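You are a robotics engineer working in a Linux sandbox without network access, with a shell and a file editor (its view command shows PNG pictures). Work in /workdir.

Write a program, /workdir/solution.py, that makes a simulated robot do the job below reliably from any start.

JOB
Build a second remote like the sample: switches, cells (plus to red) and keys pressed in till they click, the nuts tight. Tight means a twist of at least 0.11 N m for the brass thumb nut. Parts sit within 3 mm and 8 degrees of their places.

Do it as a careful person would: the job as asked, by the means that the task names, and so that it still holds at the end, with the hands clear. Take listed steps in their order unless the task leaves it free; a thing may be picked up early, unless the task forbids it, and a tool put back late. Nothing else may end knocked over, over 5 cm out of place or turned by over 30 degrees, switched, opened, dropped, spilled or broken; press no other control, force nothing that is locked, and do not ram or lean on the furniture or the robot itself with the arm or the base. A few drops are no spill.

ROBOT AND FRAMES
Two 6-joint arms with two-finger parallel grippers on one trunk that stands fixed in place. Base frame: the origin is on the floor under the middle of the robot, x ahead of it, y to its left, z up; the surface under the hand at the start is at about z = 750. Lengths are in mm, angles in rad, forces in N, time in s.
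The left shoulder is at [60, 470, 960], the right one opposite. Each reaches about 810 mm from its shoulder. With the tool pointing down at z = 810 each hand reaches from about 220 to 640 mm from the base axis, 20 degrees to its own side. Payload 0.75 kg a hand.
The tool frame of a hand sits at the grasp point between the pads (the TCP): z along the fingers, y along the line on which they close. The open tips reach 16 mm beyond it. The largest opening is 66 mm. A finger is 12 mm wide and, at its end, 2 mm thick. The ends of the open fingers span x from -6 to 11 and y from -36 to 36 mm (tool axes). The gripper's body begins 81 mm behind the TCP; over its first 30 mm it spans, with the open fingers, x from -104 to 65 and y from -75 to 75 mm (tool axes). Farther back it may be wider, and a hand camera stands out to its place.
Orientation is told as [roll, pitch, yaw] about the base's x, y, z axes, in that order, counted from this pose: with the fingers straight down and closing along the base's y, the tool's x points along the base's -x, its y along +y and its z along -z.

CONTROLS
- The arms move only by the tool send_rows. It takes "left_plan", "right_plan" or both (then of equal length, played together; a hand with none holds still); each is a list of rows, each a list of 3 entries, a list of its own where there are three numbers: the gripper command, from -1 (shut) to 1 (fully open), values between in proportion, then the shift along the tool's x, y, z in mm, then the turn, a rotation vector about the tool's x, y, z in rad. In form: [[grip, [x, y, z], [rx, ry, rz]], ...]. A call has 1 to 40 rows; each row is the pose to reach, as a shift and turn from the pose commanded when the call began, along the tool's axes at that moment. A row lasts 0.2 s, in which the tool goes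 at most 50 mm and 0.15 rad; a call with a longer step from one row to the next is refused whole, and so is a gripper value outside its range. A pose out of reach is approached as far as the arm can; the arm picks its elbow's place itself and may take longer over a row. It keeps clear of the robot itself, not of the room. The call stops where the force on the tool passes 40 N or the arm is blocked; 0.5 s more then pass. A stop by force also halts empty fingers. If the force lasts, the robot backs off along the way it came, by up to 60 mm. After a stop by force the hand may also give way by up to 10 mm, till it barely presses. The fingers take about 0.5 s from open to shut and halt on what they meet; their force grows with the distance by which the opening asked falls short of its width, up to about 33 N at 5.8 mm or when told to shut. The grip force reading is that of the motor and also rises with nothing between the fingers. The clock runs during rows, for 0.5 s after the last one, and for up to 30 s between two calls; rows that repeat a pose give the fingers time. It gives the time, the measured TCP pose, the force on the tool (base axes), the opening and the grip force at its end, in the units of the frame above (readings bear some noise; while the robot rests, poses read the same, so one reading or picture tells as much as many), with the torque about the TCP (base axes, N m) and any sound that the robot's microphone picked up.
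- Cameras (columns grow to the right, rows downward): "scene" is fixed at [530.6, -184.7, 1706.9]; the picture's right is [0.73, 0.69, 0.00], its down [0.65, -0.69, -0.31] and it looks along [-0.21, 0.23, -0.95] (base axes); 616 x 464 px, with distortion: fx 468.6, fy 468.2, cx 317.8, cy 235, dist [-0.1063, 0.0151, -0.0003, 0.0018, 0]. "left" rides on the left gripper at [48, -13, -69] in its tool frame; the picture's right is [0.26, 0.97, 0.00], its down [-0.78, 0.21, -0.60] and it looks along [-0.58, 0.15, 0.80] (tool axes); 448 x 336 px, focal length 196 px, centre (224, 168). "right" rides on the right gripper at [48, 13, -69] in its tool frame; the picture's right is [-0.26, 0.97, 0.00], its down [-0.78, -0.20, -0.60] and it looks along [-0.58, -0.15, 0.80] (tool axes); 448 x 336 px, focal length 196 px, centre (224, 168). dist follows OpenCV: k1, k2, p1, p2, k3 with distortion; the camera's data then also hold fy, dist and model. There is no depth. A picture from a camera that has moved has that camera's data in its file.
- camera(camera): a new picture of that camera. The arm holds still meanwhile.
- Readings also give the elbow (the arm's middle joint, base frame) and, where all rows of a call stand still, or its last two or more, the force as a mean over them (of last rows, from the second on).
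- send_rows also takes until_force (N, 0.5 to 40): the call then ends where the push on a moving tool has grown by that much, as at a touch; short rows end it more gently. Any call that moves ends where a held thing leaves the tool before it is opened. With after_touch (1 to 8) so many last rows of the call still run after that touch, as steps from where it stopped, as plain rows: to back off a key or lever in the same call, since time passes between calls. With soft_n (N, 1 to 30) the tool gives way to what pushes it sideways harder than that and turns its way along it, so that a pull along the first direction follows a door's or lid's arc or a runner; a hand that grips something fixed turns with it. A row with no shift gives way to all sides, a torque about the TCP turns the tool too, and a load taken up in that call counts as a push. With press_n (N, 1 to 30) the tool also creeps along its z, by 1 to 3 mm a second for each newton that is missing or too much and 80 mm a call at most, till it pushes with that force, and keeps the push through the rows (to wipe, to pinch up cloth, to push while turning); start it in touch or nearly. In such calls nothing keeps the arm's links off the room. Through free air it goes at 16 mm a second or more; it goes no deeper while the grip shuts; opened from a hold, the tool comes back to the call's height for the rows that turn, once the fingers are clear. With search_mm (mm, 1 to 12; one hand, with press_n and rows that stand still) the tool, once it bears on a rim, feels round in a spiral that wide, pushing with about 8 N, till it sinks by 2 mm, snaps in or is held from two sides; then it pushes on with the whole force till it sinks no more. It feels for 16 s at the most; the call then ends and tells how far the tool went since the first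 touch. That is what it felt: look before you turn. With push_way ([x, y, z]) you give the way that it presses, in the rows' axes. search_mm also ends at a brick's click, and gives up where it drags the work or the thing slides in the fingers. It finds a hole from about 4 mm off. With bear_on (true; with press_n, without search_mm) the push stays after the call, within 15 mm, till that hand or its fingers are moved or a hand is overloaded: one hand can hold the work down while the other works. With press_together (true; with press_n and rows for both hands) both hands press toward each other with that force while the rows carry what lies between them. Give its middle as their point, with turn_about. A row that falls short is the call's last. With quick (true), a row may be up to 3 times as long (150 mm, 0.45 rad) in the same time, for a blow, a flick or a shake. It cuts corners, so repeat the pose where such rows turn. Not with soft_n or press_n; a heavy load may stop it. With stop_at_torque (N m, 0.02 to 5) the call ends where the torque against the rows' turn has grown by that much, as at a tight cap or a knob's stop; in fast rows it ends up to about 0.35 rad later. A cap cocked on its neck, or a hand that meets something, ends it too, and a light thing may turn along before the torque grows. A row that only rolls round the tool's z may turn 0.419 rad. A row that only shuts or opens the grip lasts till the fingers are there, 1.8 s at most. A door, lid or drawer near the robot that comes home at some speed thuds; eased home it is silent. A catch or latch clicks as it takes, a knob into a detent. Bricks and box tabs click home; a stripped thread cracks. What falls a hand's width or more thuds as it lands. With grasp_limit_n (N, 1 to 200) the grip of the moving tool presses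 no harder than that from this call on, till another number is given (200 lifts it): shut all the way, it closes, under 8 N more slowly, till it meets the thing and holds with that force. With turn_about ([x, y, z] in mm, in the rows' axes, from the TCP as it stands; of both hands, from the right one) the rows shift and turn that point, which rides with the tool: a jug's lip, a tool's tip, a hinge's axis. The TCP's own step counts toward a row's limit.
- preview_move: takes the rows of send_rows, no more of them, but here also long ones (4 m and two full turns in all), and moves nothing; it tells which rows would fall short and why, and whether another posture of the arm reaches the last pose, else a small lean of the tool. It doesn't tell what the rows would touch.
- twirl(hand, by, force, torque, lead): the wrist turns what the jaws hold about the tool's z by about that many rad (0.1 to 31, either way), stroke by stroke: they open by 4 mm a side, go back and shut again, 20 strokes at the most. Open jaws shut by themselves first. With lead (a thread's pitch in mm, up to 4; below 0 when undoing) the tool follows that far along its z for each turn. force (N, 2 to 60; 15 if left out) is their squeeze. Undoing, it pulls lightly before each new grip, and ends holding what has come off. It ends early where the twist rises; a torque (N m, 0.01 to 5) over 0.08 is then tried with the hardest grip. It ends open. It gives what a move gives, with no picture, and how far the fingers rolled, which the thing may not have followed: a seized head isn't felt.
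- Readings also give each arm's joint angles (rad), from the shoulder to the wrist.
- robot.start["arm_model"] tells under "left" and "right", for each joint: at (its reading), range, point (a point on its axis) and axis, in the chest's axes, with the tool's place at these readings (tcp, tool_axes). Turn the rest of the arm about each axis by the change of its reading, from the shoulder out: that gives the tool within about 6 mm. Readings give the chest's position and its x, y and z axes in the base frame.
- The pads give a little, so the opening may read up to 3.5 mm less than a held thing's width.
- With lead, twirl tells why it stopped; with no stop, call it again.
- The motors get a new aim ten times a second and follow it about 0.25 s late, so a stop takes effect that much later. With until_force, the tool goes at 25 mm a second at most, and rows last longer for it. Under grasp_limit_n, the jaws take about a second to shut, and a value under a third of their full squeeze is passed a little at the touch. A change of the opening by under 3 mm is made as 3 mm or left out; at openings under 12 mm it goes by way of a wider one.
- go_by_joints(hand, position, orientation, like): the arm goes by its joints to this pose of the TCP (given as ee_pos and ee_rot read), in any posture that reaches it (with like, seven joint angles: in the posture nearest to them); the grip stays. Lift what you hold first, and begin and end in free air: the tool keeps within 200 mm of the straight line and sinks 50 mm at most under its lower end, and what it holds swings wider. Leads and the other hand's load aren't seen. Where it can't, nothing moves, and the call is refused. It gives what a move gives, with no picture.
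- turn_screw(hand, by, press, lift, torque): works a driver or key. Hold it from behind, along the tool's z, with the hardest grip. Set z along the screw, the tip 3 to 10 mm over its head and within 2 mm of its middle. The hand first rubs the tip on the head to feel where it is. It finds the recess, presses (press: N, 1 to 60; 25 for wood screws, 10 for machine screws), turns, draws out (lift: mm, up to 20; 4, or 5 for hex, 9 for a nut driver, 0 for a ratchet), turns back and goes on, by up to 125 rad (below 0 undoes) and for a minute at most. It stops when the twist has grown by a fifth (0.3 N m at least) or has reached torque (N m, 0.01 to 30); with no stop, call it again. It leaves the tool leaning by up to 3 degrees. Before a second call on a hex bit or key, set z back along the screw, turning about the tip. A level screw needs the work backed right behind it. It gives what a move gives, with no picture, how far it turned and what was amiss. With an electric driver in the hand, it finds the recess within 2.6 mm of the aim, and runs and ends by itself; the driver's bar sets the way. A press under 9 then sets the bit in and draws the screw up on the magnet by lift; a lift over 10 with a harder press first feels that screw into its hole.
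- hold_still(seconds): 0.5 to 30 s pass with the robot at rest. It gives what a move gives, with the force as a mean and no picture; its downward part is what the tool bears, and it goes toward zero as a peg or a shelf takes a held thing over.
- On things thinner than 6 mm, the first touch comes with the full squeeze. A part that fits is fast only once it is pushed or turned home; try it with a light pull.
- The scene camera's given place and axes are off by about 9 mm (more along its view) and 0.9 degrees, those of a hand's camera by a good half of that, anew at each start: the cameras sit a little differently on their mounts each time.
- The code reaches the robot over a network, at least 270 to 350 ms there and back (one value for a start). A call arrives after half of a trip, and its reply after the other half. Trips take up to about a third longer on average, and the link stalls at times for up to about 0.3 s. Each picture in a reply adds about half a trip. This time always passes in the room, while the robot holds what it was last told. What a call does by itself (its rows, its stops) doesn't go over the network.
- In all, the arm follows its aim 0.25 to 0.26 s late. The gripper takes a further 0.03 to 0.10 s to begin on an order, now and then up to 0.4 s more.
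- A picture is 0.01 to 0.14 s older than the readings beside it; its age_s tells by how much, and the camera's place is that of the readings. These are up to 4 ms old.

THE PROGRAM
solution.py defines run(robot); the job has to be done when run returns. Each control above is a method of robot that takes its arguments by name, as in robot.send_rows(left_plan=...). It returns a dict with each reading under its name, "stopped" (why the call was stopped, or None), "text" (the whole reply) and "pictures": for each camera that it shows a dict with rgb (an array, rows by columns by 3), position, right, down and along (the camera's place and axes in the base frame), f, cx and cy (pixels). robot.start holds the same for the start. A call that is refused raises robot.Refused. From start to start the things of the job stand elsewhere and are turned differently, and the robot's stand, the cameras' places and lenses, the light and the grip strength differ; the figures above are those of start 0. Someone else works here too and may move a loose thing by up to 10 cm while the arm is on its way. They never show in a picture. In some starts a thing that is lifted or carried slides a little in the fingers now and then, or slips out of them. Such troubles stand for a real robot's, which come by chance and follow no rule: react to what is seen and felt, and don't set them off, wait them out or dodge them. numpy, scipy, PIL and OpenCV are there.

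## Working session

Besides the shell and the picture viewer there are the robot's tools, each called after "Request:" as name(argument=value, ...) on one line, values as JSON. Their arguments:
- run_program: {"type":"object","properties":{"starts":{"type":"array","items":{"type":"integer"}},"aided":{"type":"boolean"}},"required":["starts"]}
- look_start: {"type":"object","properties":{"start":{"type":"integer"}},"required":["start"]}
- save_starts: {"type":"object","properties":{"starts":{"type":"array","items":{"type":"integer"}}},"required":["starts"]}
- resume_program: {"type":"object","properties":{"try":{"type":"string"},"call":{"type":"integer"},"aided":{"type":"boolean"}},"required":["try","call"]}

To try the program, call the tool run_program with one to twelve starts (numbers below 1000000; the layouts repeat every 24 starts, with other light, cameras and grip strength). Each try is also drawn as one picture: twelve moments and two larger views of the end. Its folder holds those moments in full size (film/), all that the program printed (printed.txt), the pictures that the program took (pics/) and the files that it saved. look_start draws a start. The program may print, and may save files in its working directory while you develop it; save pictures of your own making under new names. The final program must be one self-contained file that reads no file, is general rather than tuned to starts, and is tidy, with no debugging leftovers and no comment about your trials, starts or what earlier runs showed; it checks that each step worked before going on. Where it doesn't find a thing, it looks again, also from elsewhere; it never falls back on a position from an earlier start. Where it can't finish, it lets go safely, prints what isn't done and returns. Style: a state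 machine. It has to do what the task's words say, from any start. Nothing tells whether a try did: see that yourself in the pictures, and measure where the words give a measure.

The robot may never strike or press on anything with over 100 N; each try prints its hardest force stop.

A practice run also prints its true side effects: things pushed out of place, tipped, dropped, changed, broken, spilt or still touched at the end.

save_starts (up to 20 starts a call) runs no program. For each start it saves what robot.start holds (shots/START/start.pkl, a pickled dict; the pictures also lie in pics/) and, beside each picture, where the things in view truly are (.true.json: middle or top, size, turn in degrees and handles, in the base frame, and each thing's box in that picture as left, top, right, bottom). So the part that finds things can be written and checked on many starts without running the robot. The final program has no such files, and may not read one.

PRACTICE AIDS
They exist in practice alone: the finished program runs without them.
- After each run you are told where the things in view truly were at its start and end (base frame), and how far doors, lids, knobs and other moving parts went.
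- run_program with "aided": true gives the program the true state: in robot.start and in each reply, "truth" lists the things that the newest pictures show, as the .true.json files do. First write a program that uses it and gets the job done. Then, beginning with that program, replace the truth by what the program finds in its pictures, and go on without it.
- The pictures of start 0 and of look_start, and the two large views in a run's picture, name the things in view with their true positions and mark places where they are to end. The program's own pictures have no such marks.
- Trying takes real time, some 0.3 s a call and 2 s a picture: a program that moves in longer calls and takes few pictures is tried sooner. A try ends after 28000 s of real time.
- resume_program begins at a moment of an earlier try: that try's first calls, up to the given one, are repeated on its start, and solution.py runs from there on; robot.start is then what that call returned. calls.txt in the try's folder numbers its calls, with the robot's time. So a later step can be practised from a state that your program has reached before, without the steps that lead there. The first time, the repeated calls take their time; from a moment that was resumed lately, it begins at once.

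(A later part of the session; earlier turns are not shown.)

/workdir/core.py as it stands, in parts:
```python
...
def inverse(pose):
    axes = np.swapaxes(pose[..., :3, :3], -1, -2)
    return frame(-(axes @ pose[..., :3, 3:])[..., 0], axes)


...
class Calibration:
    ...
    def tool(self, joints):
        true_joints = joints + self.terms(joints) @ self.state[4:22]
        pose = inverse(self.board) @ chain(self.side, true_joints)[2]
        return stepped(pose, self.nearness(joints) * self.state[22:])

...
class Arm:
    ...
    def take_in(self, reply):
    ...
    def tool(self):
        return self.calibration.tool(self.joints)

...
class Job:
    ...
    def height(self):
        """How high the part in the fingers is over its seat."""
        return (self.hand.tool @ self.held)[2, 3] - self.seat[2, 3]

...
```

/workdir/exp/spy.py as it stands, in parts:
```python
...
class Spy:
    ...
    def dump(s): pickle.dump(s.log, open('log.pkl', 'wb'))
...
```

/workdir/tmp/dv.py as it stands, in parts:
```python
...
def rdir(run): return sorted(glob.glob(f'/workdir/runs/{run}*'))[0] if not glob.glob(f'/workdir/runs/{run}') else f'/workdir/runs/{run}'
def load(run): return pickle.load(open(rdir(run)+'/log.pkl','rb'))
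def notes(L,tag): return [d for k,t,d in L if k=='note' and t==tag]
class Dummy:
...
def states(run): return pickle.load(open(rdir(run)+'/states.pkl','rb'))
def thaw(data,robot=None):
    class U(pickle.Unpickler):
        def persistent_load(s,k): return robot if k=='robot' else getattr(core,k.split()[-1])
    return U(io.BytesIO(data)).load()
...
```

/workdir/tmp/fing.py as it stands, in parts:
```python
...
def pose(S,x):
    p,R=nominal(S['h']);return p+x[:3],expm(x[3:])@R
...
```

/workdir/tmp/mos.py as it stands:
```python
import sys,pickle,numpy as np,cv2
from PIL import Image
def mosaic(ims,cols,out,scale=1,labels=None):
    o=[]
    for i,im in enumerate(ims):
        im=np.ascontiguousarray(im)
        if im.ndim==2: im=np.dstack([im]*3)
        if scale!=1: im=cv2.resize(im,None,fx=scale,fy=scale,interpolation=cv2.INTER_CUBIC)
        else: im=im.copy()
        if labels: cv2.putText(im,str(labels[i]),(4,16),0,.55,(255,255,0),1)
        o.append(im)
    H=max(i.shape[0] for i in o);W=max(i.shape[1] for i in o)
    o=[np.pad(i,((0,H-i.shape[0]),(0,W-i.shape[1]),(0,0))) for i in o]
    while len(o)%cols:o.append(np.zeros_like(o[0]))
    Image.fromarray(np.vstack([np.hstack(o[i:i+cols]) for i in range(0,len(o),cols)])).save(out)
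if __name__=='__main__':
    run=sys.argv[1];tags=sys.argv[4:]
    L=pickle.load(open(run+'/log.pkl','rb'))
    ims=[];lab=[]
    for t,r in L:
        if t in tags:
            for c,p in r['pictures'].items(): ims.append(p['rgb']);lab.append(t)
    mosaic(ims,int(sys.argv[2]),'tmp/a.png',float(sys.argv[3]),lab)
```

View /workdir/tmp/a.png

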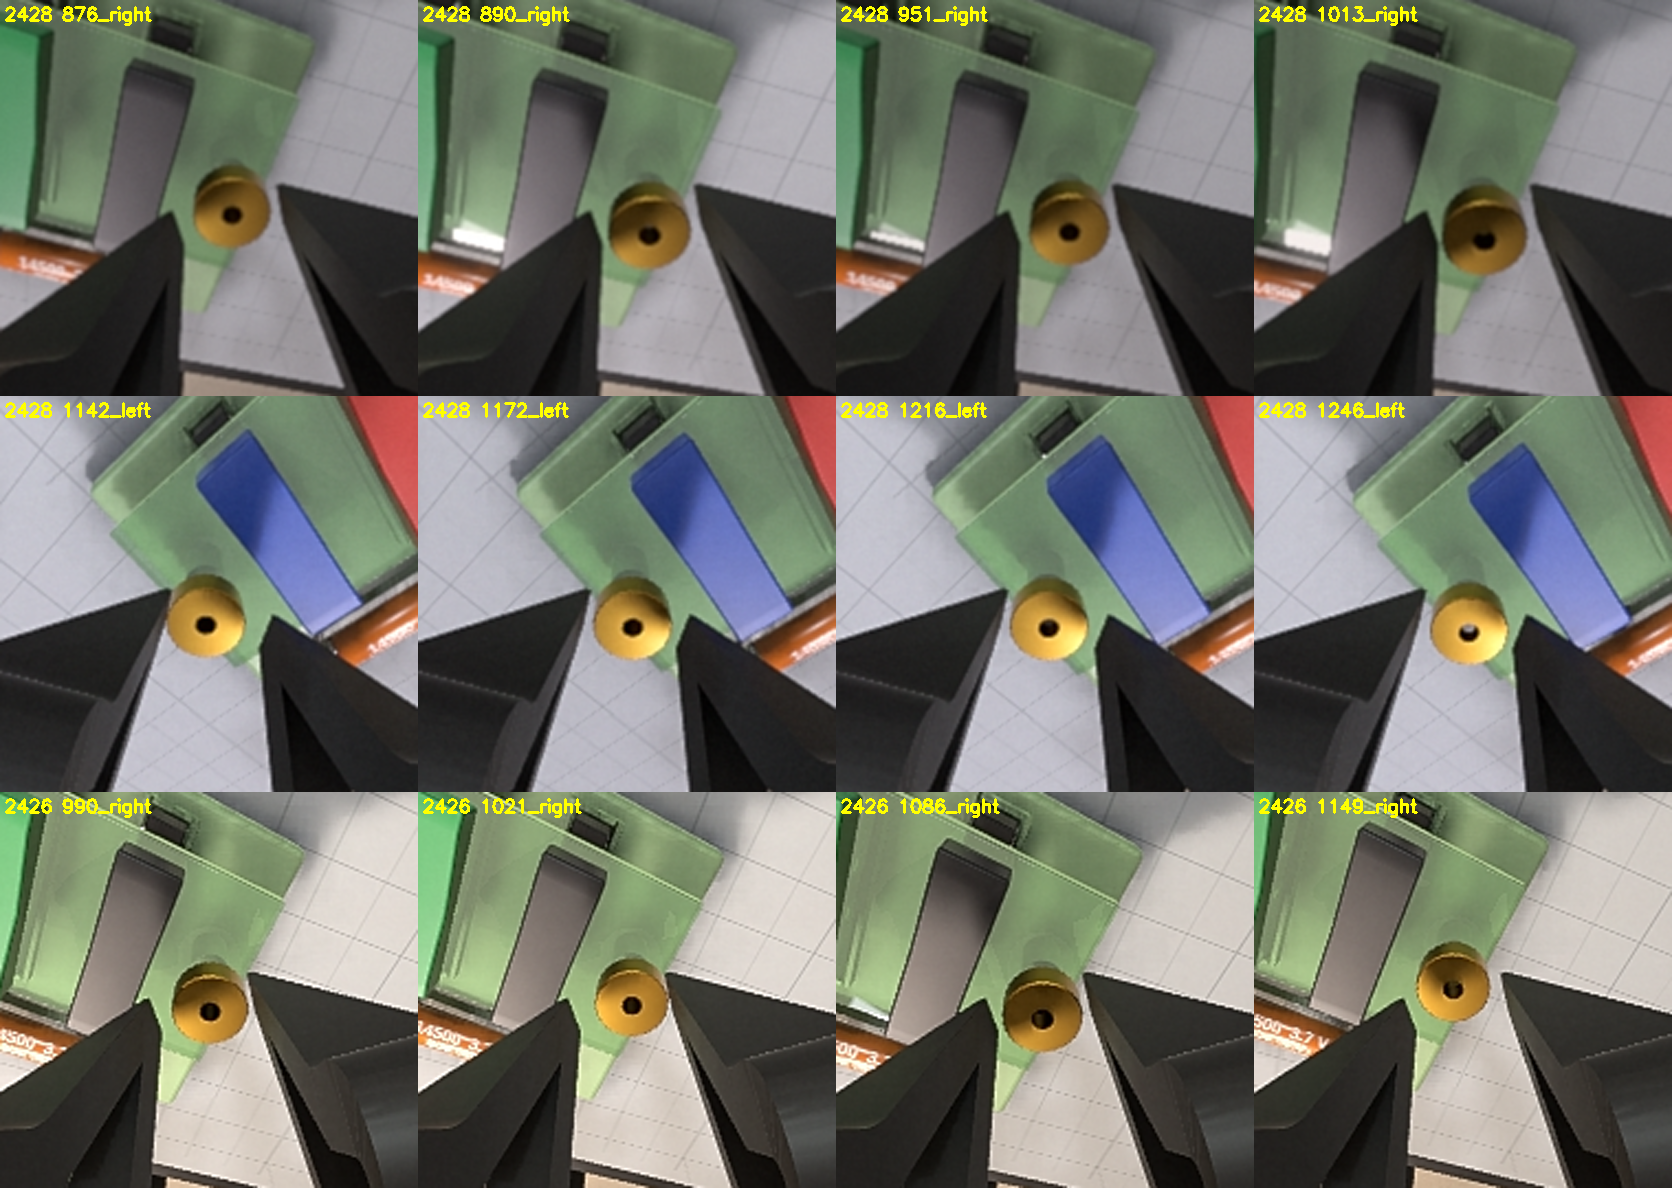

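```bash
cd /workdir && cat > tmp/cz.py <<'E'
import glob,json,sys,numpy as np
for d in sorted(sum((glob.glob('/workdir/runs/'+p+'*') for p in sys.argv[1:]),[])):
    fs=sorted(glob.glob(d+'/pics/*.json'),key=lambda f:int(f.split('/')[-1].split('_')[0]))
    rows=[]
    for f in fs[-45:]:
        if 'true' in f: continue
        j=json.load(open(f)); n=int(f.split('/')[-1].split('_')[0])
        rows.append((n,f.split('_')[-1][0],j['position'][2],j['along'][2],j['down'][2]))
    out=''
    for k,(n,h,z,a,dn) in enumerate(rows):
        nxt=rows[k+1][0]-n if k+1<len(rows) else 0
        if -.86<a<-.72 and .52<dn<.7 and z<915 and (nxt>11 or nxt==0): out+=f' {h}{z:.0f}({nxt})'
    print(d[-13:],out)
E
python3 tmp/cz.py 034 035 039
```

```text
034_start2400  l892(12) l902(15) l902(16) l904(16) l900(17) l900(62) l898(64) l898(59) l903(16) l901(16) l900(14) l899(16) l898(39) l899(60) l897(57)
034_start2401  l900(15) l898(15) l898(14) l897(20) l895(61) l893(61) l894(71) l900(16) l899(16) l897(14) l897(17) l897(56) l895(61) l896(58)
034_start2403  l890(13) l898(15) l899(18) l897(19) l898(16) l895(24) l895(40) l895(60) l899(12) l898(16) l898(15) l896(14) l897(17) l896(32) l895(62) l893(54)
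034_start2407  l889(12) l901(14) l899(15) l900(15) l899(14) l897(18) l898(53) l895(59) l901(15) l900(14) l897(15) l899(14) l898(14) l896(50) l897(59) l904(0)
034_start2410  l901(19) l903(14) l902(20) l905(16) l896(49) l900(64) l891(62) l903(15) l903(16) l900(14) l900(17) l899(15) l900(54) l900(59) l895(0)
034_start2416  l890(13) l902(17) l899(19) l901(16) l895(39) l896(63) l896(62) l896(56) l903(15) l901(15) l898(14) l897(14) l898(32) l898(61) l898(55) l903(0)
034_start2417  r889(12) r898(18) r899(16) r902(15) r898(17) r897(16) r898(63) r890(59) l904(14) l901(18) l899(15) l899(14) l897(47) l897(62) l896(61)
034_start2421  l903(17) l900(16) l900(16) l900(14) l898(16) l899(62) l896(57) l903(16) l903(15) l902(15) l899(15) l898(48) l900(62) l899(55) l904(0)
035_start2408  l888(12) l907(17) l901(16) l901(29) l900(47) l899(62) l896(62) l898(58) l904(14) l902(16) l902(16) l900(14) l898(59) l899(63) l898(56)
035_start2411  l892(12) l906(16) l902(16) l904(16) l900(62) l900(63) l901(63) l900(62) l906(16) l904(17) l902(14) l900(16) l901(31) l902(60) l899(57) l904(0)
035_start2413  l890(14) l902(15) l900(18) l898(15) l898(15) l899(15) l897(21) l896(53) l900(12) l902(16) l900(15) l899(18) l897(15) l896(29) l896(61) l890(57) l904(13) l905(0)
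035_start2414  l904(14) l903(17) l900(16) l902(14) l898(60) l899(61) l896(59) l905(15) l902(16) l901(15) l900(16) l899(19) l900(33) l898(57)
035_start2415  l906(14) l898(15) l899(16) l904(14) l899(53) l896(63) l896(68) l903(14) l896(15) l898(15) l898(15) l897(34) l897(63) l892(56)
035_start2418  l902(16) l903(15) l898(15) l897(32) l895(63) l896(62) l890(59) l903(14) l901(14) l900(14) l901(15) l897(36) l896(67) l891(62)
035_start2420  l890(14) l902(15) l901(14) l900(15) l898(15) l898(17) l896(41) l895(58) l902(14) l900(15) l897(15) l898(15) l897(36) l896(63) l896(57)
035_start2422  r907(14) r913(13) r900(14) r913(13) r911(13) r913(0)
039_start2426  r903(13) r900(16) r907(15) r904(65) r891(63) r905(16) l900(17) l896(14) l898(15) l896(15) l895(16) l895(38) l895(59) l906(0)
039_start2428  r904(14) r893(61) r896(62) r888(80) l899(16) l897(14) l897(15) l895(15) l895(14) l896(30) l895(61)
039_start2429  l892(12) l891(12) l899(17) l899(15) l893(14) l898(17) l890(52) l892(63) l893(56) l900(16) l896(15) l897(14) l895(17) l896(24) l895(60) l893(58)
039_start2430  l904(15) l904(14) l902(16) l901(18) l902(21) l900(63) l898(59) r904(14) l904(15) l903(17) l904(16) l900(18) l904(60) l899(64) l899(54) l905(0)
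039_start2433  l873(13) l903(16) l898(15) l899(16) l898(35) l896(60) l895(64) l896(59) l903(16) l903(18) l900(16) l899(15) l897(61) l895(62) l897(51)
039_start2436  l903(15) l897(17) l901(15) l895(63) l895(64) l892(60) l894(58) l903(14) l898(18) l897(17) l896(16) l897(39) l897(61) l897(54)
039_start2443  r898(17) r905(17) r910(16) r902(14) r901(28) r898(45) r903(55) l904(14) l900(15) l898(17) l899(16) l898(63) l895(60) l895(55)
039_start2446  r898(12) r897(14) r893(16) r901(15) r897(15) r901(15) r900(59) r899(57) l903(15) l899(14) l898(15) l899(14) l897(48) l894(64) l895(59)
```

```bash
cd /workdir && cat tmp/dv.py; ls runs/*/log.pkl | sed 's/runs\///; s/\/log.pkl//' | tr '\n' ' '; sed -n 1,240p src/60_hand.py | sed -n 60,240p
```

```text
import sys,pickle,glob,time,io;sys.path.insert(0,'/workdir');sys.path.insert(0,'/workdir/tmp')
from core import *
import core
from mos import mosaic
np.set_printoptions(precision=2,suppress=True,linewidth=200)
SHAPES={s.name:s for s in(SWITCH,KEY,NUT,CELL,PLATE)}
def rdir(run): return sorted(glob.glob(f'/workdir/runs/{run}*'))[0] if not glob.glob(f'/workdir/runs/{run}') else f'/workdir/runs/{run}'
def load(run): return pickle.load(open(rdir(run)+'/log.pkl','rb'))
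def notes(L,tag): return [d for k,t,d in L if k=='note' and t==tag]
class Dummy:
    def __init__(s,L): s.start=L[0][2]
def states(run): return pickle.load(open(rdir(run)+'/states.pkl','rb'))
def thaw(data,robot=None):
    class U(pickle.Unpickler):
        def persistent_load(s,k): return robot if k=='robot' else getattr(core,k.split()[-1])
    return U(io.BytesIO(data)).load()
def pic(L,idx,hand):
    p=L[idx][2]['pictures'][hand]; return dict(p,rgb=cv2.imdecode(p['rgb'],1))
def mkview(L,d):
    v=View(pic(L,d['idx'],d['hand']),d['mount'])
    for piece,side in itertools.product(FINGER,(-1,1)): v.cover(on_finger(piece,side,d['opening']))
    v.pose=d['pose'];balance(v);v.d=d;v.tool=v.pose@inverse(d['mount']);v.board_marks,v.case_marks=d['marks'];return v
def looks(L,f=lambda d:True): return [mkview(L,d) for d in notes(L,'look') if f(d)]
def big(v,k=2,gamma=1.):
    return cv2.resize((255*(v.rgb/255)**gamma).astype(np.uint8),None,fx=k,fy=k,interpolation=cv2.INTER_CUBIC)
def dots(im,uv,k,col=(255,0,0),r=1):
    for p in uv:
        if abs(p).max()<3000: cv2.circle(im,(int((p[0]*k-.5)*8),int((p[1]*k-.5)*8)),int(r*8),col,-1,cv2.LINE_AA,3)
def draw_shape(im,v,shape,P,k,col=(255,0,255)):
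    o,c=facing(shape,"dark",v,P[None]);p=v.project(carry(P,shape.points));dots(im,p[(o[0]!=0)|(c[0]>.3)],k,col)
def draw_case(im,v,case,k):
    P=[box((x-14,x+14),(y-5,y+5),[SOCKET_RIM]) for x in SOCKET_X for y in SOCKET_Y]+[np.array([[PLATE_X,y,STUD_TOP] for y in POST_Y])]
    for p in P:
        p=carry(case,p)
        if ((p-v.position)@v.pose[:3,2]).min()>10: dots(im,v.project(p),k,(255,0,0))
def crop(im,c,k,w,h):
    x,y=np.int32(np.array(c)*k);im=np.pad(im,((h,h),(w,w),(0,0)));x=int(np.clip(x,0,im.shape[1]-2*w));y=int(np.clip(y,0,im.shape[0]-2*h));return im[y+h-h//2:y+h+h//2,x+w-w//2:x+w+w//2]
def origin(L):
    T=L[0][2].get('truth')
    return np.array([t['centre'] for t in T if 'plate' in t['name']][0])+[-60,220,-11] if T else None
004_start8 005_start32 005_start8 006_start24 006_start25 006_start26 006_start27 006_start28 006_start30 006_start37 006_start38 007_start24 007_start27 007_start44 008_start24 009_start24 010_start24 011_start24 012_start24 013_start24 014_start24 015_start48 015_start49 015_start51 015_start68 016_start24 016_start27 016_start48 016_start49 016_start51 016_start68 017_start68 018_start68 019_start68 020_start68 021_start0 021_start10 021_start13 021_start2 021_start5 021_start8 022_start0 022_start1 022_start12 022_start2 022_start3 022_start4 022_start5 022_start7 023_start102 023_start105 023_start106 023_start108 023_start112 023_start113 023_start116 023_start99 024_start102 024_start105 024_start106 024_start113 024_start116 024_start25 024_start26 024_start99 025_start121 025_start130 025_start134 025_start135 025_start139 025_start140 025_start141 025_start142 026_start240 026_start242 026_start243 026_start244 026_start245 026_start246 026_start247 026_start249 026_start250 027_start254 027_start255 027_start258 027_start260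 027_start262 027_start263 027_start272 027_start275 028_start295 028_start296 028_start298 028_start302 028_start303 028_start307 028_start308 028_start310 029_start1008 029_start1009 029_start1010 029_start1019 029_start1021 029_start1026 029_start1027 029_start1031 030_start1202 030_start1203 030_start1204 030_start1205 030_start1206 030_start1209 030_start1212 030_start1219 031_start1203 032_start1203 033_start1203 037_start1021 037_start1205 037_start2401 037_start2410 037_start2422 037_start307 038_start1021 038_start1204 038_start1205 038_start2410 038_start2422 038_start307 class Hand(Arm):
    """An arm that knows from its camera's pictures where it is on the board."""
    LEVEL_VIEW = .64                            # the lean at which the camera looks straight down
    PARKED = np.array([0, -.1, 1.55, 0, 1.7, 0])

    def leeway(self, tools):
        """How much nearer the hand may come to the robot's stand and to its own arm's foot."""
        x, y, z = np.moveaxis(carry(self.calibration.board @ tools, HAND_BALLS[:, :3]), -1, 0)
        stand = np.hypot(np.maximum(x - STAND_EDGE, 0), np.maximum(z - STAND_TOP, 0))
        foot = np.hypot(x - shoulder(self.side)[0], y - shoulder(self.side)[1]) - FOOT_RADIUS
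        return (np.minimum(stand, foot) - HAND_BALLS[:, 3]).min(-1)

    def strain(self, tools):
        """A cost for coming near the joints' limits or the robot; infinite if out of reach."""
        joints = self.calibration.rough_joints(tools)
        spares = np.minimum(joints - JOINT_LOW, JOINT_HIGH - joints)
        spare = np.minimum(spares.min(-1), self.leeway(tools) / 60)
        stretched = np.maximum(1.5 - 15 * np.minimum(spares[..., 1], spares[..., 2] / 1.5), 0)
        return np.where(spare > 0, np.maximum(.8 - 4 * spare, 0) + stretched + .02 * np.abs(joints[..., 5]), np.inf)

    def reaches(self, tools):
        return np.isfinite(self.strain(tools))

    def upright(self, place, roll):
        """The tool pose that points straight down at a place, with the wrist at this angle."""
        joints = self.calibration.joints(frame(place, tool_axes(-.8 * self.side, 0)))
        return self.calibration.tool(np.r_[joints[:5], self.side * roll])

    def stretch(self, places):
        """How far these places are from the shoulder."""
        return np.linalg.norm(places - carry(inverse(self.calibration.board), [shoulder(self.side)])[0], axis=-1)

    def elbow_bend(self, places):
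        """The elbow's angle with the tool pointing straight down at these places."""
        return self.calibration.rough_joints(frame(places, POINT_DOWN))[..., 2] + self.calibration.state[6]

    def travel(self, goal, relief, grip=None, headroom=18.):
        """Goes to a pose by turning the joints evenly, rising over what is in the way."""
        start = self.tool
        tools = np.array([self.calibration.tool(joints)
                          for joints in np.linspace(self.joints, self.calibration.joints(goal), 40)])
        room = relief.room(tools, max(self.grip, grip or 0), 10)
        if len(self.load):
            room = np.minimum(room, relief.gaps(carry(tools, self.load), 10).min(-1))
        level = (tools[:, 2, 3] + headroom - room)[room < headroom].max(initial=-np.inf)
        tools[:, 2, 3] = np.maximum(tools[:, 2, 3], level)
        tools[1:-1, :3, 3] += np.outer(np.maximum(10 - self.leeway(tools[1:-1]), 0), [1.3, 0, .7])
        steps = np.array([step_between(*pair) for pair in zip(tools, tools[1:])])
        progress = np.cumsum(np.maximum(np.linalg.norm(steps[:, :3], axis=1) / 40,
                                        np.linalg.norm(steps[:, 3:], axis=1) / .12))
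        path = [self.calibration.joints(tool) for tool in tools[1:][np.diff(np.ceil(progress), append=1e9) > 0]]
        if level > start[2, 3] + 2:
            rise = self.line(start, tools[0], 25)
            path = rise + rise[-1:] + path
        if level > goal[2, 3] + 2:
            path += path[-1:] + self.line(tools[-1], goal, 20)
        self.follow(path, grip)

    def snap(self):
        reply = self.robot.camera(camera=self.name)
        self.heard += str(reply.get("heard", ""))
        return reply["pictures"][self.name], self.joints, self.grip if not len(self.load) else self.opening

    def blinkered(self, picture, pose, opening):
        """A view in which what the fingers hide is marked."""
        view = View(picture, self.mount)
        for piece, side in itertools.product(FINGER, (-1, 1)):
            view.cover(on_finger(piece, side, opening))
        view.pose = pose
        return view

    def place(self, shot, case=None):
        """Turns a picture into a view with a true pose, and learns from it about the arm and the case."""
        picture, joints, opening = shot
        tool, doubt = self.calibration.expect(joints)
        view = self.blinkered(picture, tool @ self.mount, opening)
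        free = view.free.copy()
        if len(self.load):
            view.cover(carry(tool, self.load), 6)
        balance(view)
        fit = place_camera(view, self.mount, tool, doubt, case)
        if case and case.lies_under(tool[:3, 3], 5):
            pushed = place_camera(view, self.mount, tool, doubt, case, 7.)
            denied = label_share([view], level_stepped(case.pose, pushed[0][6:]), 200) < .25
            fit = pushed if pushed[2][1] > 1.4 * fit[2][1] + 15 and not denied else fit
        step, covariance, (view.board_marks, view.case_marks) = fit
        view.pose = stepped(tool, step[:6]) @ self.mount
        if case and label_share([view], level_stepped(case.pose, step[6:]), 200) < .25:
            case.lost = True
            return self.place(shot)
        if view.board_marks + view.case_marks >= 40:
            self.calibration.learn(step[:6], covariance[:6, :6])
        if view.case_marks >= 25:
            case.pose, case.doubt = level_stepped(case.pose, step[6:]), covariance[6:, 6:]
            case.unsettle(.6)
        view.pose, view.free = self.calibration.tool(joints) @ self.mount, free
        balance(view)
        return view

    def look(self, case=None):
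        return self.place(self.snap(), case)

    def camera_at(self, places, axes):
        """The tool poses that put the camera at these places."""
        return frame(places - axes @ self.mount[:3, 3], axes)

    def effort(self, tools):
        """A measure of how far the joints have to turn to these poses; infinite if out of reach."""
        turns = np.abs(self.calibration.rough_joints(tools) - self.joints) * [2, 2, 2, 1, 1, .6]
        return np.where(self.reaches(tools), turns.max(-1), np.inf)

    def sees(self, tools, points):
        """For each tool pose, which of the points the camera shows clear of the open fingers."""
        view = self.blinkered(self.robot.start["pictures"][self.name], np.eye(4), WIDEST)
        view.free = cv2.erode(view.free, np.ones((25, 25)), borderValue=0)
        return view.shows(view.project(carry(inverse(tools @ self.mount), points)))

    def vantage(self, place, relief, taken=(), distance=125., axis=np.zeros(3)):
        """A pose that shows a place from near by, from another side than the views taken and along an axis."""
        axes = tool_axes(*box(np.arange(-3, 3.1, .25), (-.75, -.5, -.25, 0, .25), [0]).T[:2])
        ways = axes @ self.mount[:3, :3] @ unit(np.array([0, -.42, 1]))
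        tools = self.camera_at(place - distance * ways, axes)
        tools = shifted(tools, np.maximum(12 - relief.room(tools, WIDEST, 10), 0)[:, None] * -ways / -ways[:, 2:])
        apart = [np.linalg.norm(ways - unit(place - view.position), axis=1) for view in taken]
        cost = (.4 * self.effort(tools) - 3 * np.min([np.full(len(ways), .7)] + apart, 0)
                + np.linalg.norm((tools @ self.mount)[:, :3, 3] - place, axis=1) / 50
                + 4 * np.maximum(ways[:, 2] + .75, 0) - 5 * np.minimum(np.abs(ways @ axis), .7))
        if not np.isfinite(cost.min()):
            raise Setback(f"the {self.name} hand cannot get a view of the place")
        return tools[cost.argmin()]

    def calibrate(self, board, relief):
        """Finds the camera's place on the hand and the hand's place over its own end of the board."""
        self.calibration, shots = Calibration(self.side, board), []
        for along, opening in ((345, 66), (290, 50), (220, 36), (160, 66), (110, 24)):
            leans = np.tile(self.LEVEL_VIEW - np.arange(4) * .1, 2)
            yaws = np.repeat([0, np.pi], 4) - .21 * self.side
            tools = self.camera_at(np.c_[-50 * np.cos(yaws), np.full(8, along * self.side), np.full(8, 205)],
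                                   tool_axes(yaws, leans))
            effort = self.effort(tools) - 20 * leans
            if np.isfinite(effort.min()):
                self.travel(tools[effort.argmin()], relief, opening, 40)
                shots.append(self.snap())
        self.mount = fit_mount(self.mount, [(View(picture, self.mount), opening) for picture, _, opening in shots])
        self.lock_on(board, shots)

    def lock_on(self, board, shots):
        """Fits the shots to the board from many first guesses, since one line of its grid looks like the next."""
        fits = []
        for shift in sorted(box(np.arange(-60, 61, 20), np.arange(-40, 41, 20), [0]), key=np.linalg.norm):
            self.calibration = Calibration(self.side, board + np.r_[shift, 0])
            first = self.place(shots[0])
            if all(np.linalg.norm(first.position - position) > 5 for _, position, _ in fits):
                marks = [first.board_marks] + [self.place(shot).board_marks for shot in shots[1:]]
                fits.append((marks, first.position, self.calibration))
        marks, _, self.calibration = max(fits, key=lambda fit: sum(fit[0]))
        if np.median(marks) < 80:
            raise Setback(f"the {self.name} camera does not show the board's grid")

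    def park(self, relief):
        """Draws back to its own side, out of the other arm's way."""
        self.travel(self.calibration.tool(self.PARKED), relief, headroom=40)


def survey_plan(hands, spots, wanted, height, chance):
    """For each hand, tool poses from which every spot is seen that many times."""
    low, high = spots.min(0) - 20, spots.max(0) + 20
    places = np.c_[chance.uniform(low[:2], high[:2], (2500, 2)), np.full(2500, height)]
    axes = tool_axes(chance.uniform(-np.pi, np.pi, 2500), chance.uniform(-.1, .6, 2500))
    options = [(hand, tools[hand.reaches(tools)]) for hand in hands for tools in [hand.camera_at(places, axes)]]
    owners = np.concatenate([[hand.name] * len(tools) for hand, tools in options])
    tools = np.concatenate([tools for _, tools in options])
    cameras = np.concatenate([(tools @ hand.mount)[:, :3, 3] for hand, tools in options])
    seen = np.concatenate([hand.sees(tools, spots) for hand, tools in options])
    seen &= np.linalg.norm(cameras[:, None] - spots, axis=-1) < 1.28 * height
    need, chosen = np.full(len(spots), float(wanted)), []
    while (gain := seen @ np.maximum(need, 0) ** 2).max() > .012 * len(spots):
        chosen.append(gain.argmax())
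        need -= seen[chosen[-1]]
        seen[np.linalg.norm(cameras - cameras[chosen[-1]], axis=1) < 30] = False
    return {hand: tools[chosen][owners[chosen] == hand.name] for hand in hands}
```

```bash
cd /workdir/tmp && cat > n12.py <<'E'
from dv import *
import sys,os
out={}
for d in sorted(sum((glob.glob('/workdir/runs/'+p+'*') for p in sys.argv[1:]),[])):
    name=os.path.basename(d); S=states(name); L=load(name)
    calls=[e for e in L if e[0] not in('note','start')]
    print('==',name); rec=[]
    for i,s in enumerate(S[:-1]):
        if s[1] not in('turn_nut','tighten'): continue
        j=thaw(s[2],Dummy(L)); h=j.hand; a,b=s[0],S[i+1][0]
        seat=j.bench.case.pose@j.seat
        z0=h.tool[2,3]-seat[2,3]; est=j.height(); zs=[];tw=[];fz=[];an=[];xy=[];op=[]
        for c in calls[a:b]:
            if c[0]!='send_rows': continue
            h.take_in(c[2]); t=h.tool; zs.append(t[2,3]-seat[2,3]); tw.append(h.twist); fz.append(h.force[2]); xy.append(t[:2,3]-seat[:2,3]); op.append(h.opening)
            an.append(np.arctan2(*(inverse(seat if False else j.bench.case.pose)@t)[[1,0],1]))
        rec.append(dict(state=s[1],n=a,hand=h.name,est=est,z0=z0,zs=zs,tw=tw,fz=fz,an=an,xy=xy,op=op,strokes=j.strokes,seat=j.seat[1,3]))
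        print(f"{a} {s[1][:4]} {h.name[0]} k{j.strokes} est{est:4.1f} z0 {z0:4.1f} press {zs[0]:4.1f} min {min(zs):4.1f} end {zs[-1]:4.1f} F {np.mean(fz):4.1f} sq {h.squeeze:.0f} tw max {max(tw):.2f} med {np.median(tw):.2f} n{len(zs)}")
    out[name]=rec
pickle.dump(out,open('nuts.pkl','wb'))
E
timeout 500 python3 n12.py 030 029 > n12.txt; head -150 n12.txt
```

```text
== 029_start1008
797 turn l k1 est 4.9 z0 21.9 press 21.5 min 20.9 end 20.9 F  9.4 sq 22 tw max 0.04 med 0.02 n6
813 turn l k2 est 3.8 z0 20.8 press 20.6 min 19.9 end 19.9 F  6.2 sq 22 tw max 0.06 med 0.01 n6
828 turn l k3 est 3.3 z0 22.2 press 21.9 min 20.6 end 20.6 F  6.9 sq 23 tw max 0.03 med 0.01 n6
844 turn l k4 est 2.2 z0 19.7 press 19.7 min 18.6 end 18.6 F  7.4 sq 22 tw max 0.06 med 0.01 n16
869 turn l k5 est 1.3 z0 19.9 press 19.8 min 18.8 end 18.8 F  9.1 sq 22 tw max 0.06 med 0.02 n52
930 turn l k6 est 0.8 z0 18.8 press 18.5 min 16.8 end 16.9 F  8.8 sq 22 tw max 0.09 med 0.03 n52
990 turn l k7 est-0.1 z0 17.7 press 17.5 min 16.4 end 16.4 F  9.2 sq 22 tw max 0.14 med 0.02 n39
1029 tigh l k7 est-1.4 z0 16.4 press 16.3 min 15.6 end 40.7 F  9.4 sq 0 tw max 0.21 med 0.13 n14
1102 turn l k1 est 4.9 z0 23.3 press 23.1 min 22.7 end 22.7 F  7.6 sq 22 tw max 0.05 med 0.04 n6
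1118 turn l k2 est 4.2 z0 21.4 press 21.2 min 20.4 end 20.4 F  7.5 sq 22 tw max 0.04 med 0.04 n6
1133 turn l k3 est 3.4 z0 20.9 press 20.7 min 19.9 end 19.9 F  6.9 sq 22 tw max 0.07 med 0.02 n6
1147 turn l k4 est 2.6 z0 20.3 press 20.1 min 19.4 end 19.4 F  7.2 sq 21 tw max 0.05 med 0.03 n6
1161 turn l k5 est 2.0 z0 20.2 press 19.9 min 18.9 end 18.9 F  7.7 sq 22 tw max 0.08 med 0.03 n26
1195 turn l k6 est 1.3 z0 18.4 press 18.2 min 17.2 end 17.2 F  8.1 sq 22 tw max 0.07 med 0.02 n52
1256 turn l k7 est 0.7 z0 18.8 press 18.5 min 17.9 end 17.9 F  8.7 sq 22 tw max 0.14 med 0.03 n39
1295 tigh l k7 est-0.2 z0 17.9 press 17.6 min 16.4 end 16.4 F 10.2 sq 22 tw max 0.21 med 0.15 n11
1306 turn l k7 est-1.8 z0 16.4 press 16.3 min 15.7 end 15.7 F  7.4 sq 22 tw max 0.15 med 0.04 n2
1308 tigh l k7 est-2.5 z0 15.7 press 15.2 min 12.9 end 12.9 F 10.0 sq 22 tw max 0.10 med 0.05 n11
1319 turn l k7 est-5.2 z0 12.9 press 12.8 min 12.6 end 12.6 F  8.0 sq 22 tw max 0.17 med 0.04 n2
1321 tigh l k7 est-5.5 z0 12.6 press 12.4 min 11.8 end 35.6 F  7.7 sq 0 tw max 0.22 med 0.08 n8
== 029_start1009
852 turn l k1 est 4.8 z0 22.8 press 22.8 min 21.8 end 21.8 F 10.2 sq 33 tw max 0.04 med 0.02 n6
867 turn l k2 est 4.2 z0 21.9 press 21.9 min 21.1 end 21.1 F  8.7 sq 33 tw max 0.04 med 0.02 n6
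882 turn l k3 est 3.6 z0 21.6 press 21.5 min 20.5 end 20.5 F  9.3 sq 33 tw max 0.02 med -0.00 n6
896 turn l k4 est 2.8 z0 21.1 press 21.2 min 20.0 end 20.0 F  8.8 sq 33 tw max 0.04 med 0.01 n6
910 turn l k5 est 2.2 z0 20.5 press 20.3 min 19.1 end 19.1 F  9.2 sq 33 tw max 0.05 med 0.02 n13
932 turn l k6 est 1.0 z0 20.1 press 19.8 min 18.6 end 18.9 F  9.1 sq 33 tw max 0.06 med 0.01 n52
992 turn l k7 est-0.1 z0 17.9 press 17.9 min 16.8 end 16.8 F  7.9 sq 33 tw max 0.14 med 0.02 n39
1031 tigh l k7 est-1.3 z0 16.8 press 16.9 min 16.8 end 40.5 F  8.9 sq 0 tw max 0.23 med 0.15 n9
1093 turn l k1 est 4.3 z0 21.5 press 21.5 min 20.5 end 20.5 F  7.4 sq 33 tw max 0.04 med 0.01 n6
1107 turn l k2 est 3.7 z0 22.0 press 21.8 min 21.0 end 21.1 F  9.3 sq 33 tw max 0.06 med 0.01 n6
1122 turn l k3 est 3.1 z0 20.2 press 20.2 min 19.3 end 19.3 F  7.4 sq 33 tw max 0.04 med 0.00 n6
1137 turn l k4 est 2.3 z0 20.1 press 20.1 min 19.3 end 19.3 F  8.2 sq 33 tw max 0.08 med 0.04 n7
1152 turn l k5 est 1.6 z0 19.1 press 19.1 min 18.0 end 18.0 F  8.1 sq 32 tw max 0.08 med 0.03 n52
1212 turn l k6 est 0.8 z0 17.7 press 17.7 min 16.8 end 16.8 F  8.2 sq 33 tw max 0.09 med 0.03 n52
1272 turn l k7 est 0.0 z0 17.8 press 17.8 min 16.9 end 16.9 F  7.6 sq 34 tw max 0.15 med 0.04 n39
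1311 tigh l k7 est-0.8 z0 16.9 press 16.9 min 16.8 end 41.3 F  8.2 sq 0 tw max 0.24 med 0.04 n7
== 029_start1010
864 turn r k1 est 5.0 z0 22.6 press 22.4 min 20.9 end 20.9 F  8.0 sq 30 tw max 0.06 med 0.05 n6
879 turn r k2 est 4.4 z0 22.2 press 22.0 min 20.9 end 20.9 F  8.5 sq 31 tw max 0.08 med 0.04 n6
893 turn r k3 est 3.7 z0 21.8 press 21.7 min 20.1 end 20.1 F  8.4 sq 31 tw max 0.05 med 0.03 n6
909 turn r k4 est 3.1 z0 21.7 press 21.5 min 20.4 end 20.4 F 10.2 sq 31 tw max 0.04 med 0.02 n6
923 turn r k5 est 2.4 z0 19.9 press 19.7 min 18.9 end 18.9 F  8.8 sq 31 tw max 0.04 med 0.03 n6
937 turn r k6 est 1.5 z0 19.8 press 19.7 min 18.0 end 18.0 F  8.9 sq 31 tw max 0.08 med 0.03 n52
999 turn r k7 est 0.7 z0 17.9 press 17.6 min 16.6 end 16.6 F  8.4 sq 31 tw max 0.14 med 0.03 n40
1039 tigh r k7 est-0.6 z0 16.6 press 16.6 min 16.6 end 42.4 F  8.6 sq 0 tw max 0.23 med 0.14 n12
1097 turn l k1 est 5.1 z0 22.7 press 22.6 min 21.9 end 21.9 F  8.0 sq 32 tw max 0.06 med 0.02 n6
1111 turn l k2 est 4.4 z0 22.5 press 22.6 min 21.6 end 21.6 F  7.0 sq 31 tw max 0.06 med 0.04 n6
1126 turn l k3 est 3.5 z0 22.1 press 22.1 min 21.2 end 21.2 F  7.4 sq 31 tw max 0.06 med 0.03 n6
1141 turn l k4 est 2.9 z0 21.1 press 21.3 min 20.4 end 20.4 F  6.8 sq 31 tw max 0.06 med 0.04 n6
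1155 turn l k5 est 2.2 z0 20.3 press 20.3 min 19.6 end 19.6 F  7.3 sq 32 tw max 0.06 med 0.05 n14
1179 turn l k6 est 1.5 z0 18.7 press 18.8 min 18.2 end 18.2 F  8.2 sq 30 tw max 0.09 med 0.04 n52
1240 turn l k7 est 0.8 z0 18.2 press 18.2 min 17.4 end 17.4 F  8.3 sq 31 tw max 0.14 med 0.04 n38
1278 tigh l k7 est 0.0 z0 17.4 press 17.5 min 17.1 end 41.1 F  9.7 sq 0 tw max 0.22 med 0.11 n14
== 029_start1019
846 turn l k1 est 5.0 z0 22.8 press 22.3 min 20.5 end 20.5 F  8.2 sq 25 tw max 0.02 med -0.00 n6
862 turn l k2 est 4.0 z0 22.7 press 22.2 min 21.0 end 21.1 F  8.5 sq 24 tw max 0.07 med 0.02 n6
876 turn l k3 est 3.0 z0 21.6 press 21.2 min 20.4 end 20.4 F  8.2 sq 25 tw max 0.05 med 0.04 n6
893 turn l k4 est 2.3 z0 19.6 press 19.0 min 17.8 end 17.8 F  7.7 sq 25 tw max 0.05 med 0.02 n7
909 turn l k5 est 1.4 z0 19.2 press 18.8 min 17.0 end 17.1 F  8.3 sq 25 tw max 0.06 med 0.01 n52
969 turn l k6 est 0.8 z0 19.6 press 19.3 min 17.9 end 17.9 F  8.1 sq 25 tw max 0.06 med 0.02 n52
1029 turn l k7 est-0.1 z0 18.0 press 17.7 min 16.5 end 16.5 F  8.3 sq 25 tw max 0.13 med 0.02 n41
1070 tigh l k7 est-1.6 z0 16.5 press 16.3 min 15.9 end 39.8 F  8.5 sq 0 tw max 0.23 med 0.13 n11
1132 turn l k1 est 4.9 z0 23.2 press 22.9 min 21.6 end 21.6 F  6.8 sq 25 tw max 0.05 med -0.00 n6
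1146 turn l k2 est 4.0 z0 21.7 press 21.4 min 19.9 end 19.9 F  7.3 sq 25 tw max 0.06 med 0.03 n6
1161 turn l k3 est 3.0 z0 21.6 press 21.4 min 20.5 end 20.5 F  6.9 sq 25 tw max 0.06 med 0.01 n6
1175 turn l k4 est 2.3 z0 20.1 press 19.6 min 18.6 end 18.6 F  7.1 sq 24 tw max 0.06 med 0.03 n6
1190 turn l k5 est 1.8 z0 18.7 press 18.3 min 17.0 end 17.0 F  7.7 sq 25 tw max 0.08 med 0.02 n42
1240 turn l k6 est 0.6 z0 18.2 press 18.0 min 16.5 end 16.5 F  7.5 sq 25 tw max 0.08 med 0.01 n52
1302 turn l k7 est-0.2 z0 16.8 press 16.6 min 15.8 end 15.8 F  7.8 sq 24 tw max 0.21 med 0.04 n39
1341 tigh l k7 est-1.2 z0 15.8 press 15.7 min 14.9 end 40.5 F  8.4 sq 0 tw max 0.23 med 0.15 n12
== 029_start1021
879 turn l k1 est 5.2 z0 24.0 press 23.9 min 23.0 end 23.0 F  8.6 sq 29 tw max 0.07 med 0.03 n6
894 turn l k2 est 4.7 z0 21.9 press 21.7 min 20.8 end 20.8 F  6.8 sq 29 tw max 0.05 med 0.02 n6
910 turn l k3 est 4.1 z0 22.3 press 22.3 min 21.2 end 21.3 F  6.9 sq 29 tw max 0.10 med 0.04 n6
926 turn l k4 est 3.3 z0 20.9 press 20.7 min 19.8 end 19.8 F  7.0 sq 29 tw max 0.09 med 0.05 n6
941 turn l k5 est 2.6 z0 21.5 press 21.3 min 20.6 end 20.8 F  7.2 sq 29 tw max 0.07 med 0.01 n6
956 turn l k6 est 1.8 z0 20.3 press 20.3 min 18.7 end 18.7 F  7.7 sq 29 tw max 0.09 med 0.04 n39
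1004 turn l k7 est 1.3 z0 19.6 press 19.7 min 18.4 end 18.5 F  8.1 sq 30 tw max 0.18 med 0.04 n41
1045 tigh l k7 est 0.2 z0 18.5 press 18.4 min 18.2 end 42.1 F  7.1 sq 0 tw max 0.24 med 0.08 n8
1099 turn l k1 est 5.3 z0 23.5 press 23.2 min 22.7 end 22.7 F  8.6 sq 29 tw max 0.05 med 0.02 n6
1114 turn l k2 est 4.5 z0 22.1 press 21.9 min 20.9 end 20.9 F  7.8 sq 30 tw max 0.06 med 0.04 n6
1129 turn l k3 est 3.4 z0 22.2 press 22.0 min 21.4 end 21.4 F  6.4 sq 29 tw max 0.04 med 0.01 n6
1143 turn l k4 est 2.6 z0 21.7 press 21.6 min 20.4 end 20.4 F  6.1 sq 29 tw max 0.06 med 0.03 n6
1157 turn l k5 est 1.7 z0 20.6 press 20.4 min 19.2 end 19.2 F  8.0 sq 29 tw max 0.09 med 0.04 n45
1210 turn l k6 est 1.2 z0 20.1 press 19.8 min 18.4 end 18.4 F  8.2 sq 29 tw max 0.08 med 0.04 n52
1273 turn l k7 est 0.3 z0 19.3 press 19.2 min 17.9 end 17.9 F  8.3 sq 29 tw max 0.13 med 0.05 n40
1313 tigh l k7 est-1.1 z0 17.9 press 17.9 min 17.3 end 41.5 F  8.9 sq 0 tw max 0.21 med 0.12 n14
== 029_start1026
906 turn l k1 est 5.3 z0 25.1 press 24.9 min 23.8 end 23.8 F  8.4 sq 29 tw max 0.03 med 0.02 n6
924 turn l k2 est 4.1 z0 22.7 press 22.7 min 21.9 end 21.9 F  7.4 sq 29 tw max 0.04 med 0.00 n6
941 turn l k3 est 3.3 z0 21.6 press 20.4 min 19.7 end 19.7 F  8.4 sq 29 tw max 0.07 med 0.03 n6
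958 turn l k4 est 2.4 z0 22.0 press 21.9 min 21.1 end 21.1 F  7.8 sq 29 tw max 0.05 med 0.03 n6
973 turn l k5 est 1.5 z0 20.0 press 19.8 min 18.5 end 18.5 F  8.1 sq 29 tw max 0.08 med 0.03 n52
1035 turn l k6 est 0.9 z0 19.9 press 19.9 min 18.5 end 18.5 F  8.6 sq 29 tw max 0.05 med 0.03 n52
1097 turn l k7 est 0.1 z0 17.7 press 17.6 min 16.9 end 16.9 F  9.1 sq 29 tw max 0.13 med 0.03 n40
1137 tigh l k7 est-0.7 z0 16.9 press 16.8 min 16.2 end 37.5 F 11.9 sq 0 tw max 0.20 med 0.12 n13
1202 turn l k1 est 5.3 z0 23.8 press 23.4 min 22.5 end 22.5 F  7.9 sq 29 tw max 0.04 med 0.02 n6
1217 turn l k2 est 3.9 z0 21.5 press 21.5 min 20.2 end 20.2 F  6.9 sq 29 tw max 0.05 med 0.04 n6
1232 turn l k3 est 3.5 z0 20.5 press 20.4 min 19.9 end 19.9 F  7.0 sq 29 tw max 0.07 med 0.01 n6
1247 turn l k4 est 2.6 z0 20.2 press 20.0 min 19.0 end 19.0 F  5.8 sq 29 tw max 0.06 med 0.02 n6
1264 turn l k5 est 1.8 z0 20.9 press 20.7 min 20.2 end 20.2 F  9.4 sq 29 tw max 0.08 med 0.02 n38
1312 turn l k6 est 1.3 z0 20.0 press 20.0 min 19.1 end 19.1 F  8.5 sq 28 tw max 0.09 med 0.03 n52
1372 turn l k7 est 0.5 z0 19.8 press 19.8 min 19.2 end 19.2 F  9.2 sq 29 tw max 0.15 med 0.02 n41
1413 tigh l k7 est-0.1 z0 19.2 press 19.1 min 18.7 end 42.3 F  9.4 sq 0 tw max 0.22 med 0.00 n7
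== 029_start1027
1050 turn r k1 est 4.9 z0 24.4 press 24.2 min 21.2 end 21.2 F  6.5 sq 25 tw max 0.02 med -0.00 n6
1067 turn r k2 est 4.5 z0 23.4 press 23.4 min 20.2 end 20.2 F  8.8 sq 24 tw max 0.03 med 0.01 n6
1082 turn r k3 est 3.5 z0 20.6 press 20.7 min 19.0 end 19.0 F  7.6 sq 25 tw max 0.03 med 0.02 n6
1098 turn r k4 est 2.5 z0 20.4 press 20.4 min 18.5 end 18.5 F  7.3 sq 25 tw max 0.06 med 0.02 n6
1114 turn r k5 est 2.0 z0 19.6 press 19.6 min 18.0 end 18.0 F  9.5 sq 25 tw max 0.06 med 0.03 n23
1148 turn r k6 est 1.3 z0 20.1 press 20.0 min 15.7 end 15.7 F  8.8 sq 25 tw max 0.06 med 0.02 n52
1208 turn r k7 est-2.9 z0 14.9 press 14.8 min 11.2 end 11.2 F  9.1 sq 25 tw max 0.14 med 0.03 n36
1244 tigh r k7 est-6.6 z0 11.2 press 10.0 min  9.0 end  9.0 F 12.2 sq 24 tw max 0.15 med 0.09 n11
1255 turn r k7 est-8.8 z0  9.0 press  9.2 min  9.2 end  9.2 F  9.6 sq 25 tw max 0.19 med 0.09 n2
1257 tigh r k7 est-8.6 z0  9.2 press  9.2 min  9.2 end 35.8 F  7.3 sq 0 tw max 0.42 med 0.06 n7
1312 turn l k1 est 4.8 z0 23.7 press 23.6 min 21.5 end 21.5 F  9.6 sq 25 tw max 0.07 med 0.02 n6
1327 turn l k2 est 3.9 z0 22.8 press 22.7 min 21.8 end 21.8 F  7.9 sq 25 tw max 0.08 med 0.04 n6
1342 turn l k3 est 3.2 z0 20.8 press 20.7 min 19.6 end 19.6 F  8.9 sq 25 tw max 0.06 med 0.04 n6
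1356 turn l k4 est 2.6 z0 20.6 press 20.7 min 19.8 end 19.8 F  8.4 sq 25 tw max 0.07 med 0.05 n6
1370 turn l k5 est 1.9 z0 19.9 press 19.7 min 18.1 end 18.1 F  8.2 sq 25 tw max 0.09 med 0.05 n33
1413 turn l k6 est 0.8 z0 19.2 press 18.9 min 18.1 end 18.2 F  8.5 sq 25 tw max 0.08 med 0.04 n52
1479 turn l k7 est 0.3 z0 21.5 press 21.4 min 19.4 end 19.4 F 11.6 sq 25 tw max 0.14 med 0.05 n41
1520 tigh l k7 est-1.8 z0 19.4 press 19.3 min 14.3 end 14.3 F 11.8 sq 24 tw max 0.21 med 0.15 n11
1531 turn l k7 est-6.9 z0 14.3 press 13.4 min 13.4 end 13.4 F  9.2 sq 25 tw max 0.21 med 0.08 n2
1533 tigh l k7 est-7.8 z0 13.4 press 13.3 min 13.3 end 31.0 F  8.7 sq 0 tw max 0.29 med 0.04 n7
== 029_start1031
861 turn l k1 est 5.7 z0 24.6 press 24.2 min 22.5 end 22.5 F  8.8 sq 33 tw max 0.06 med 0.00 n6
876 turn l k2 est 4.2 z0 23.3 press 22.9 min 21.6 end 21.6 F  7.5 sq 33 tw max 0.06 med 0.03 n6
891 turn l k3 est 3.3 z0 21.6 press 21.1 min 20.2 end 20.2 F  6.9 sq 33 tw max 0.06 med 0.03 n6
907 turn l k4 est 2.6 z0 21.3 press 20.9 min 20.3 end 20.3 F  7.6 sq 34 tw max 0.05 med 0.03 n6
922 turn l k5 est 2.0 z0 20.4 press 20.1 min 18.9 end 18.9 F  6.9 sq 33 tw max 0.08 med 0.02 n26
957 turn l k6 est 1.3 z0 20.1 press 19.7 min 18.5 end 18.6 F  7.9 sq 33 tw max 0.07 med 0.02 n52
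1021 turn l k7 est 0.6 z0 19.7 press 19.3 min 18.3 end 18.3 F  8.4 sq 33 tw max 0.15 med 0.02 n40
1061 tigh l k7 est-0.7 z0 18.3 press 18.2 min 17.9 end 41.8 F 10.7 sq 0 tw max 0.24 med 0.15 n13
1136 turn l k1 est 5.4 z0 23.5 press 23.0 min 22.1 end 22.1 F  6.4 sq 33 tw max 0.02 med 0.00 n6
1150 turn l k2 est 4.7 z0 22.2 press 21.8 min 20.8 end 20.8 F  5.2 sq 33 tw max 0.05 med 0.04 n6
1167 turn l k3 est 4.0 z0 22.8 press 22.6 min 21.6 end 21.6 F  5.4 sq 34 tw max 0.06 med 0.01 n6
1181 turn l k4 est 3.3 z0 20.8 press 20.6 min 19.3 end 19.3 F  5.5 sq 33 tw max 0.09 med 0.01 n6
1196 turn l k5 est 2.5 z0 22.1 press 21.5 min 20.5 end 20.5 F  6.2 sq 33 tw max 0.02 med 0.01 n6
1210 turn l k6 est 2.0 z0 20.3 press 19.8 min 18.3 end 18.4 F  7.4 sq 33 tw max 0.08 med 0.02 n29
1249 turn l k7 est 1.3 z0 19.5 press 19.1 min 18.0 end 18.0 F  7.0 sq 33 tw max 0.15 med 0.02 n37
1286 tigh l k7 est-0.2 z0 18.0 press 17.8 min 17.7 end 41.5 F  9.1 sq 0 tw max 0.24 med -0.00 n7
== 030_start1202
687 turn r k1 est 5.0 z0 23.3 press 23.1 min 21.6 end 21.6 F  8.4 sq 34 tw max 0.04 med 0.01 n6
702 turn r k2 est 4.1 z0 22.4 press 22.0 min 21.2 end 21.2 F  8.5 sq 33 tw max 0.05 med 0.02 n6
717 turn r k3 est 3.9 z0 21.7 press 21.4 min 20.5 end 20.5 F  9.2 sq 33 tw max 0.06 med 0.02 n6
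732 turn r k4 est 3.2 z0 20.6 press 20.4 min 19.1 end 19.1 F  8.4 sq 33 tw max 0.05 med 0.05 n6
747 turn r k5 est 2.3 z0 19.7 press 19.5 min 18.0 end 18.0 F  9.0 sq 33 tw max 0.09 med 0.04 n8
```

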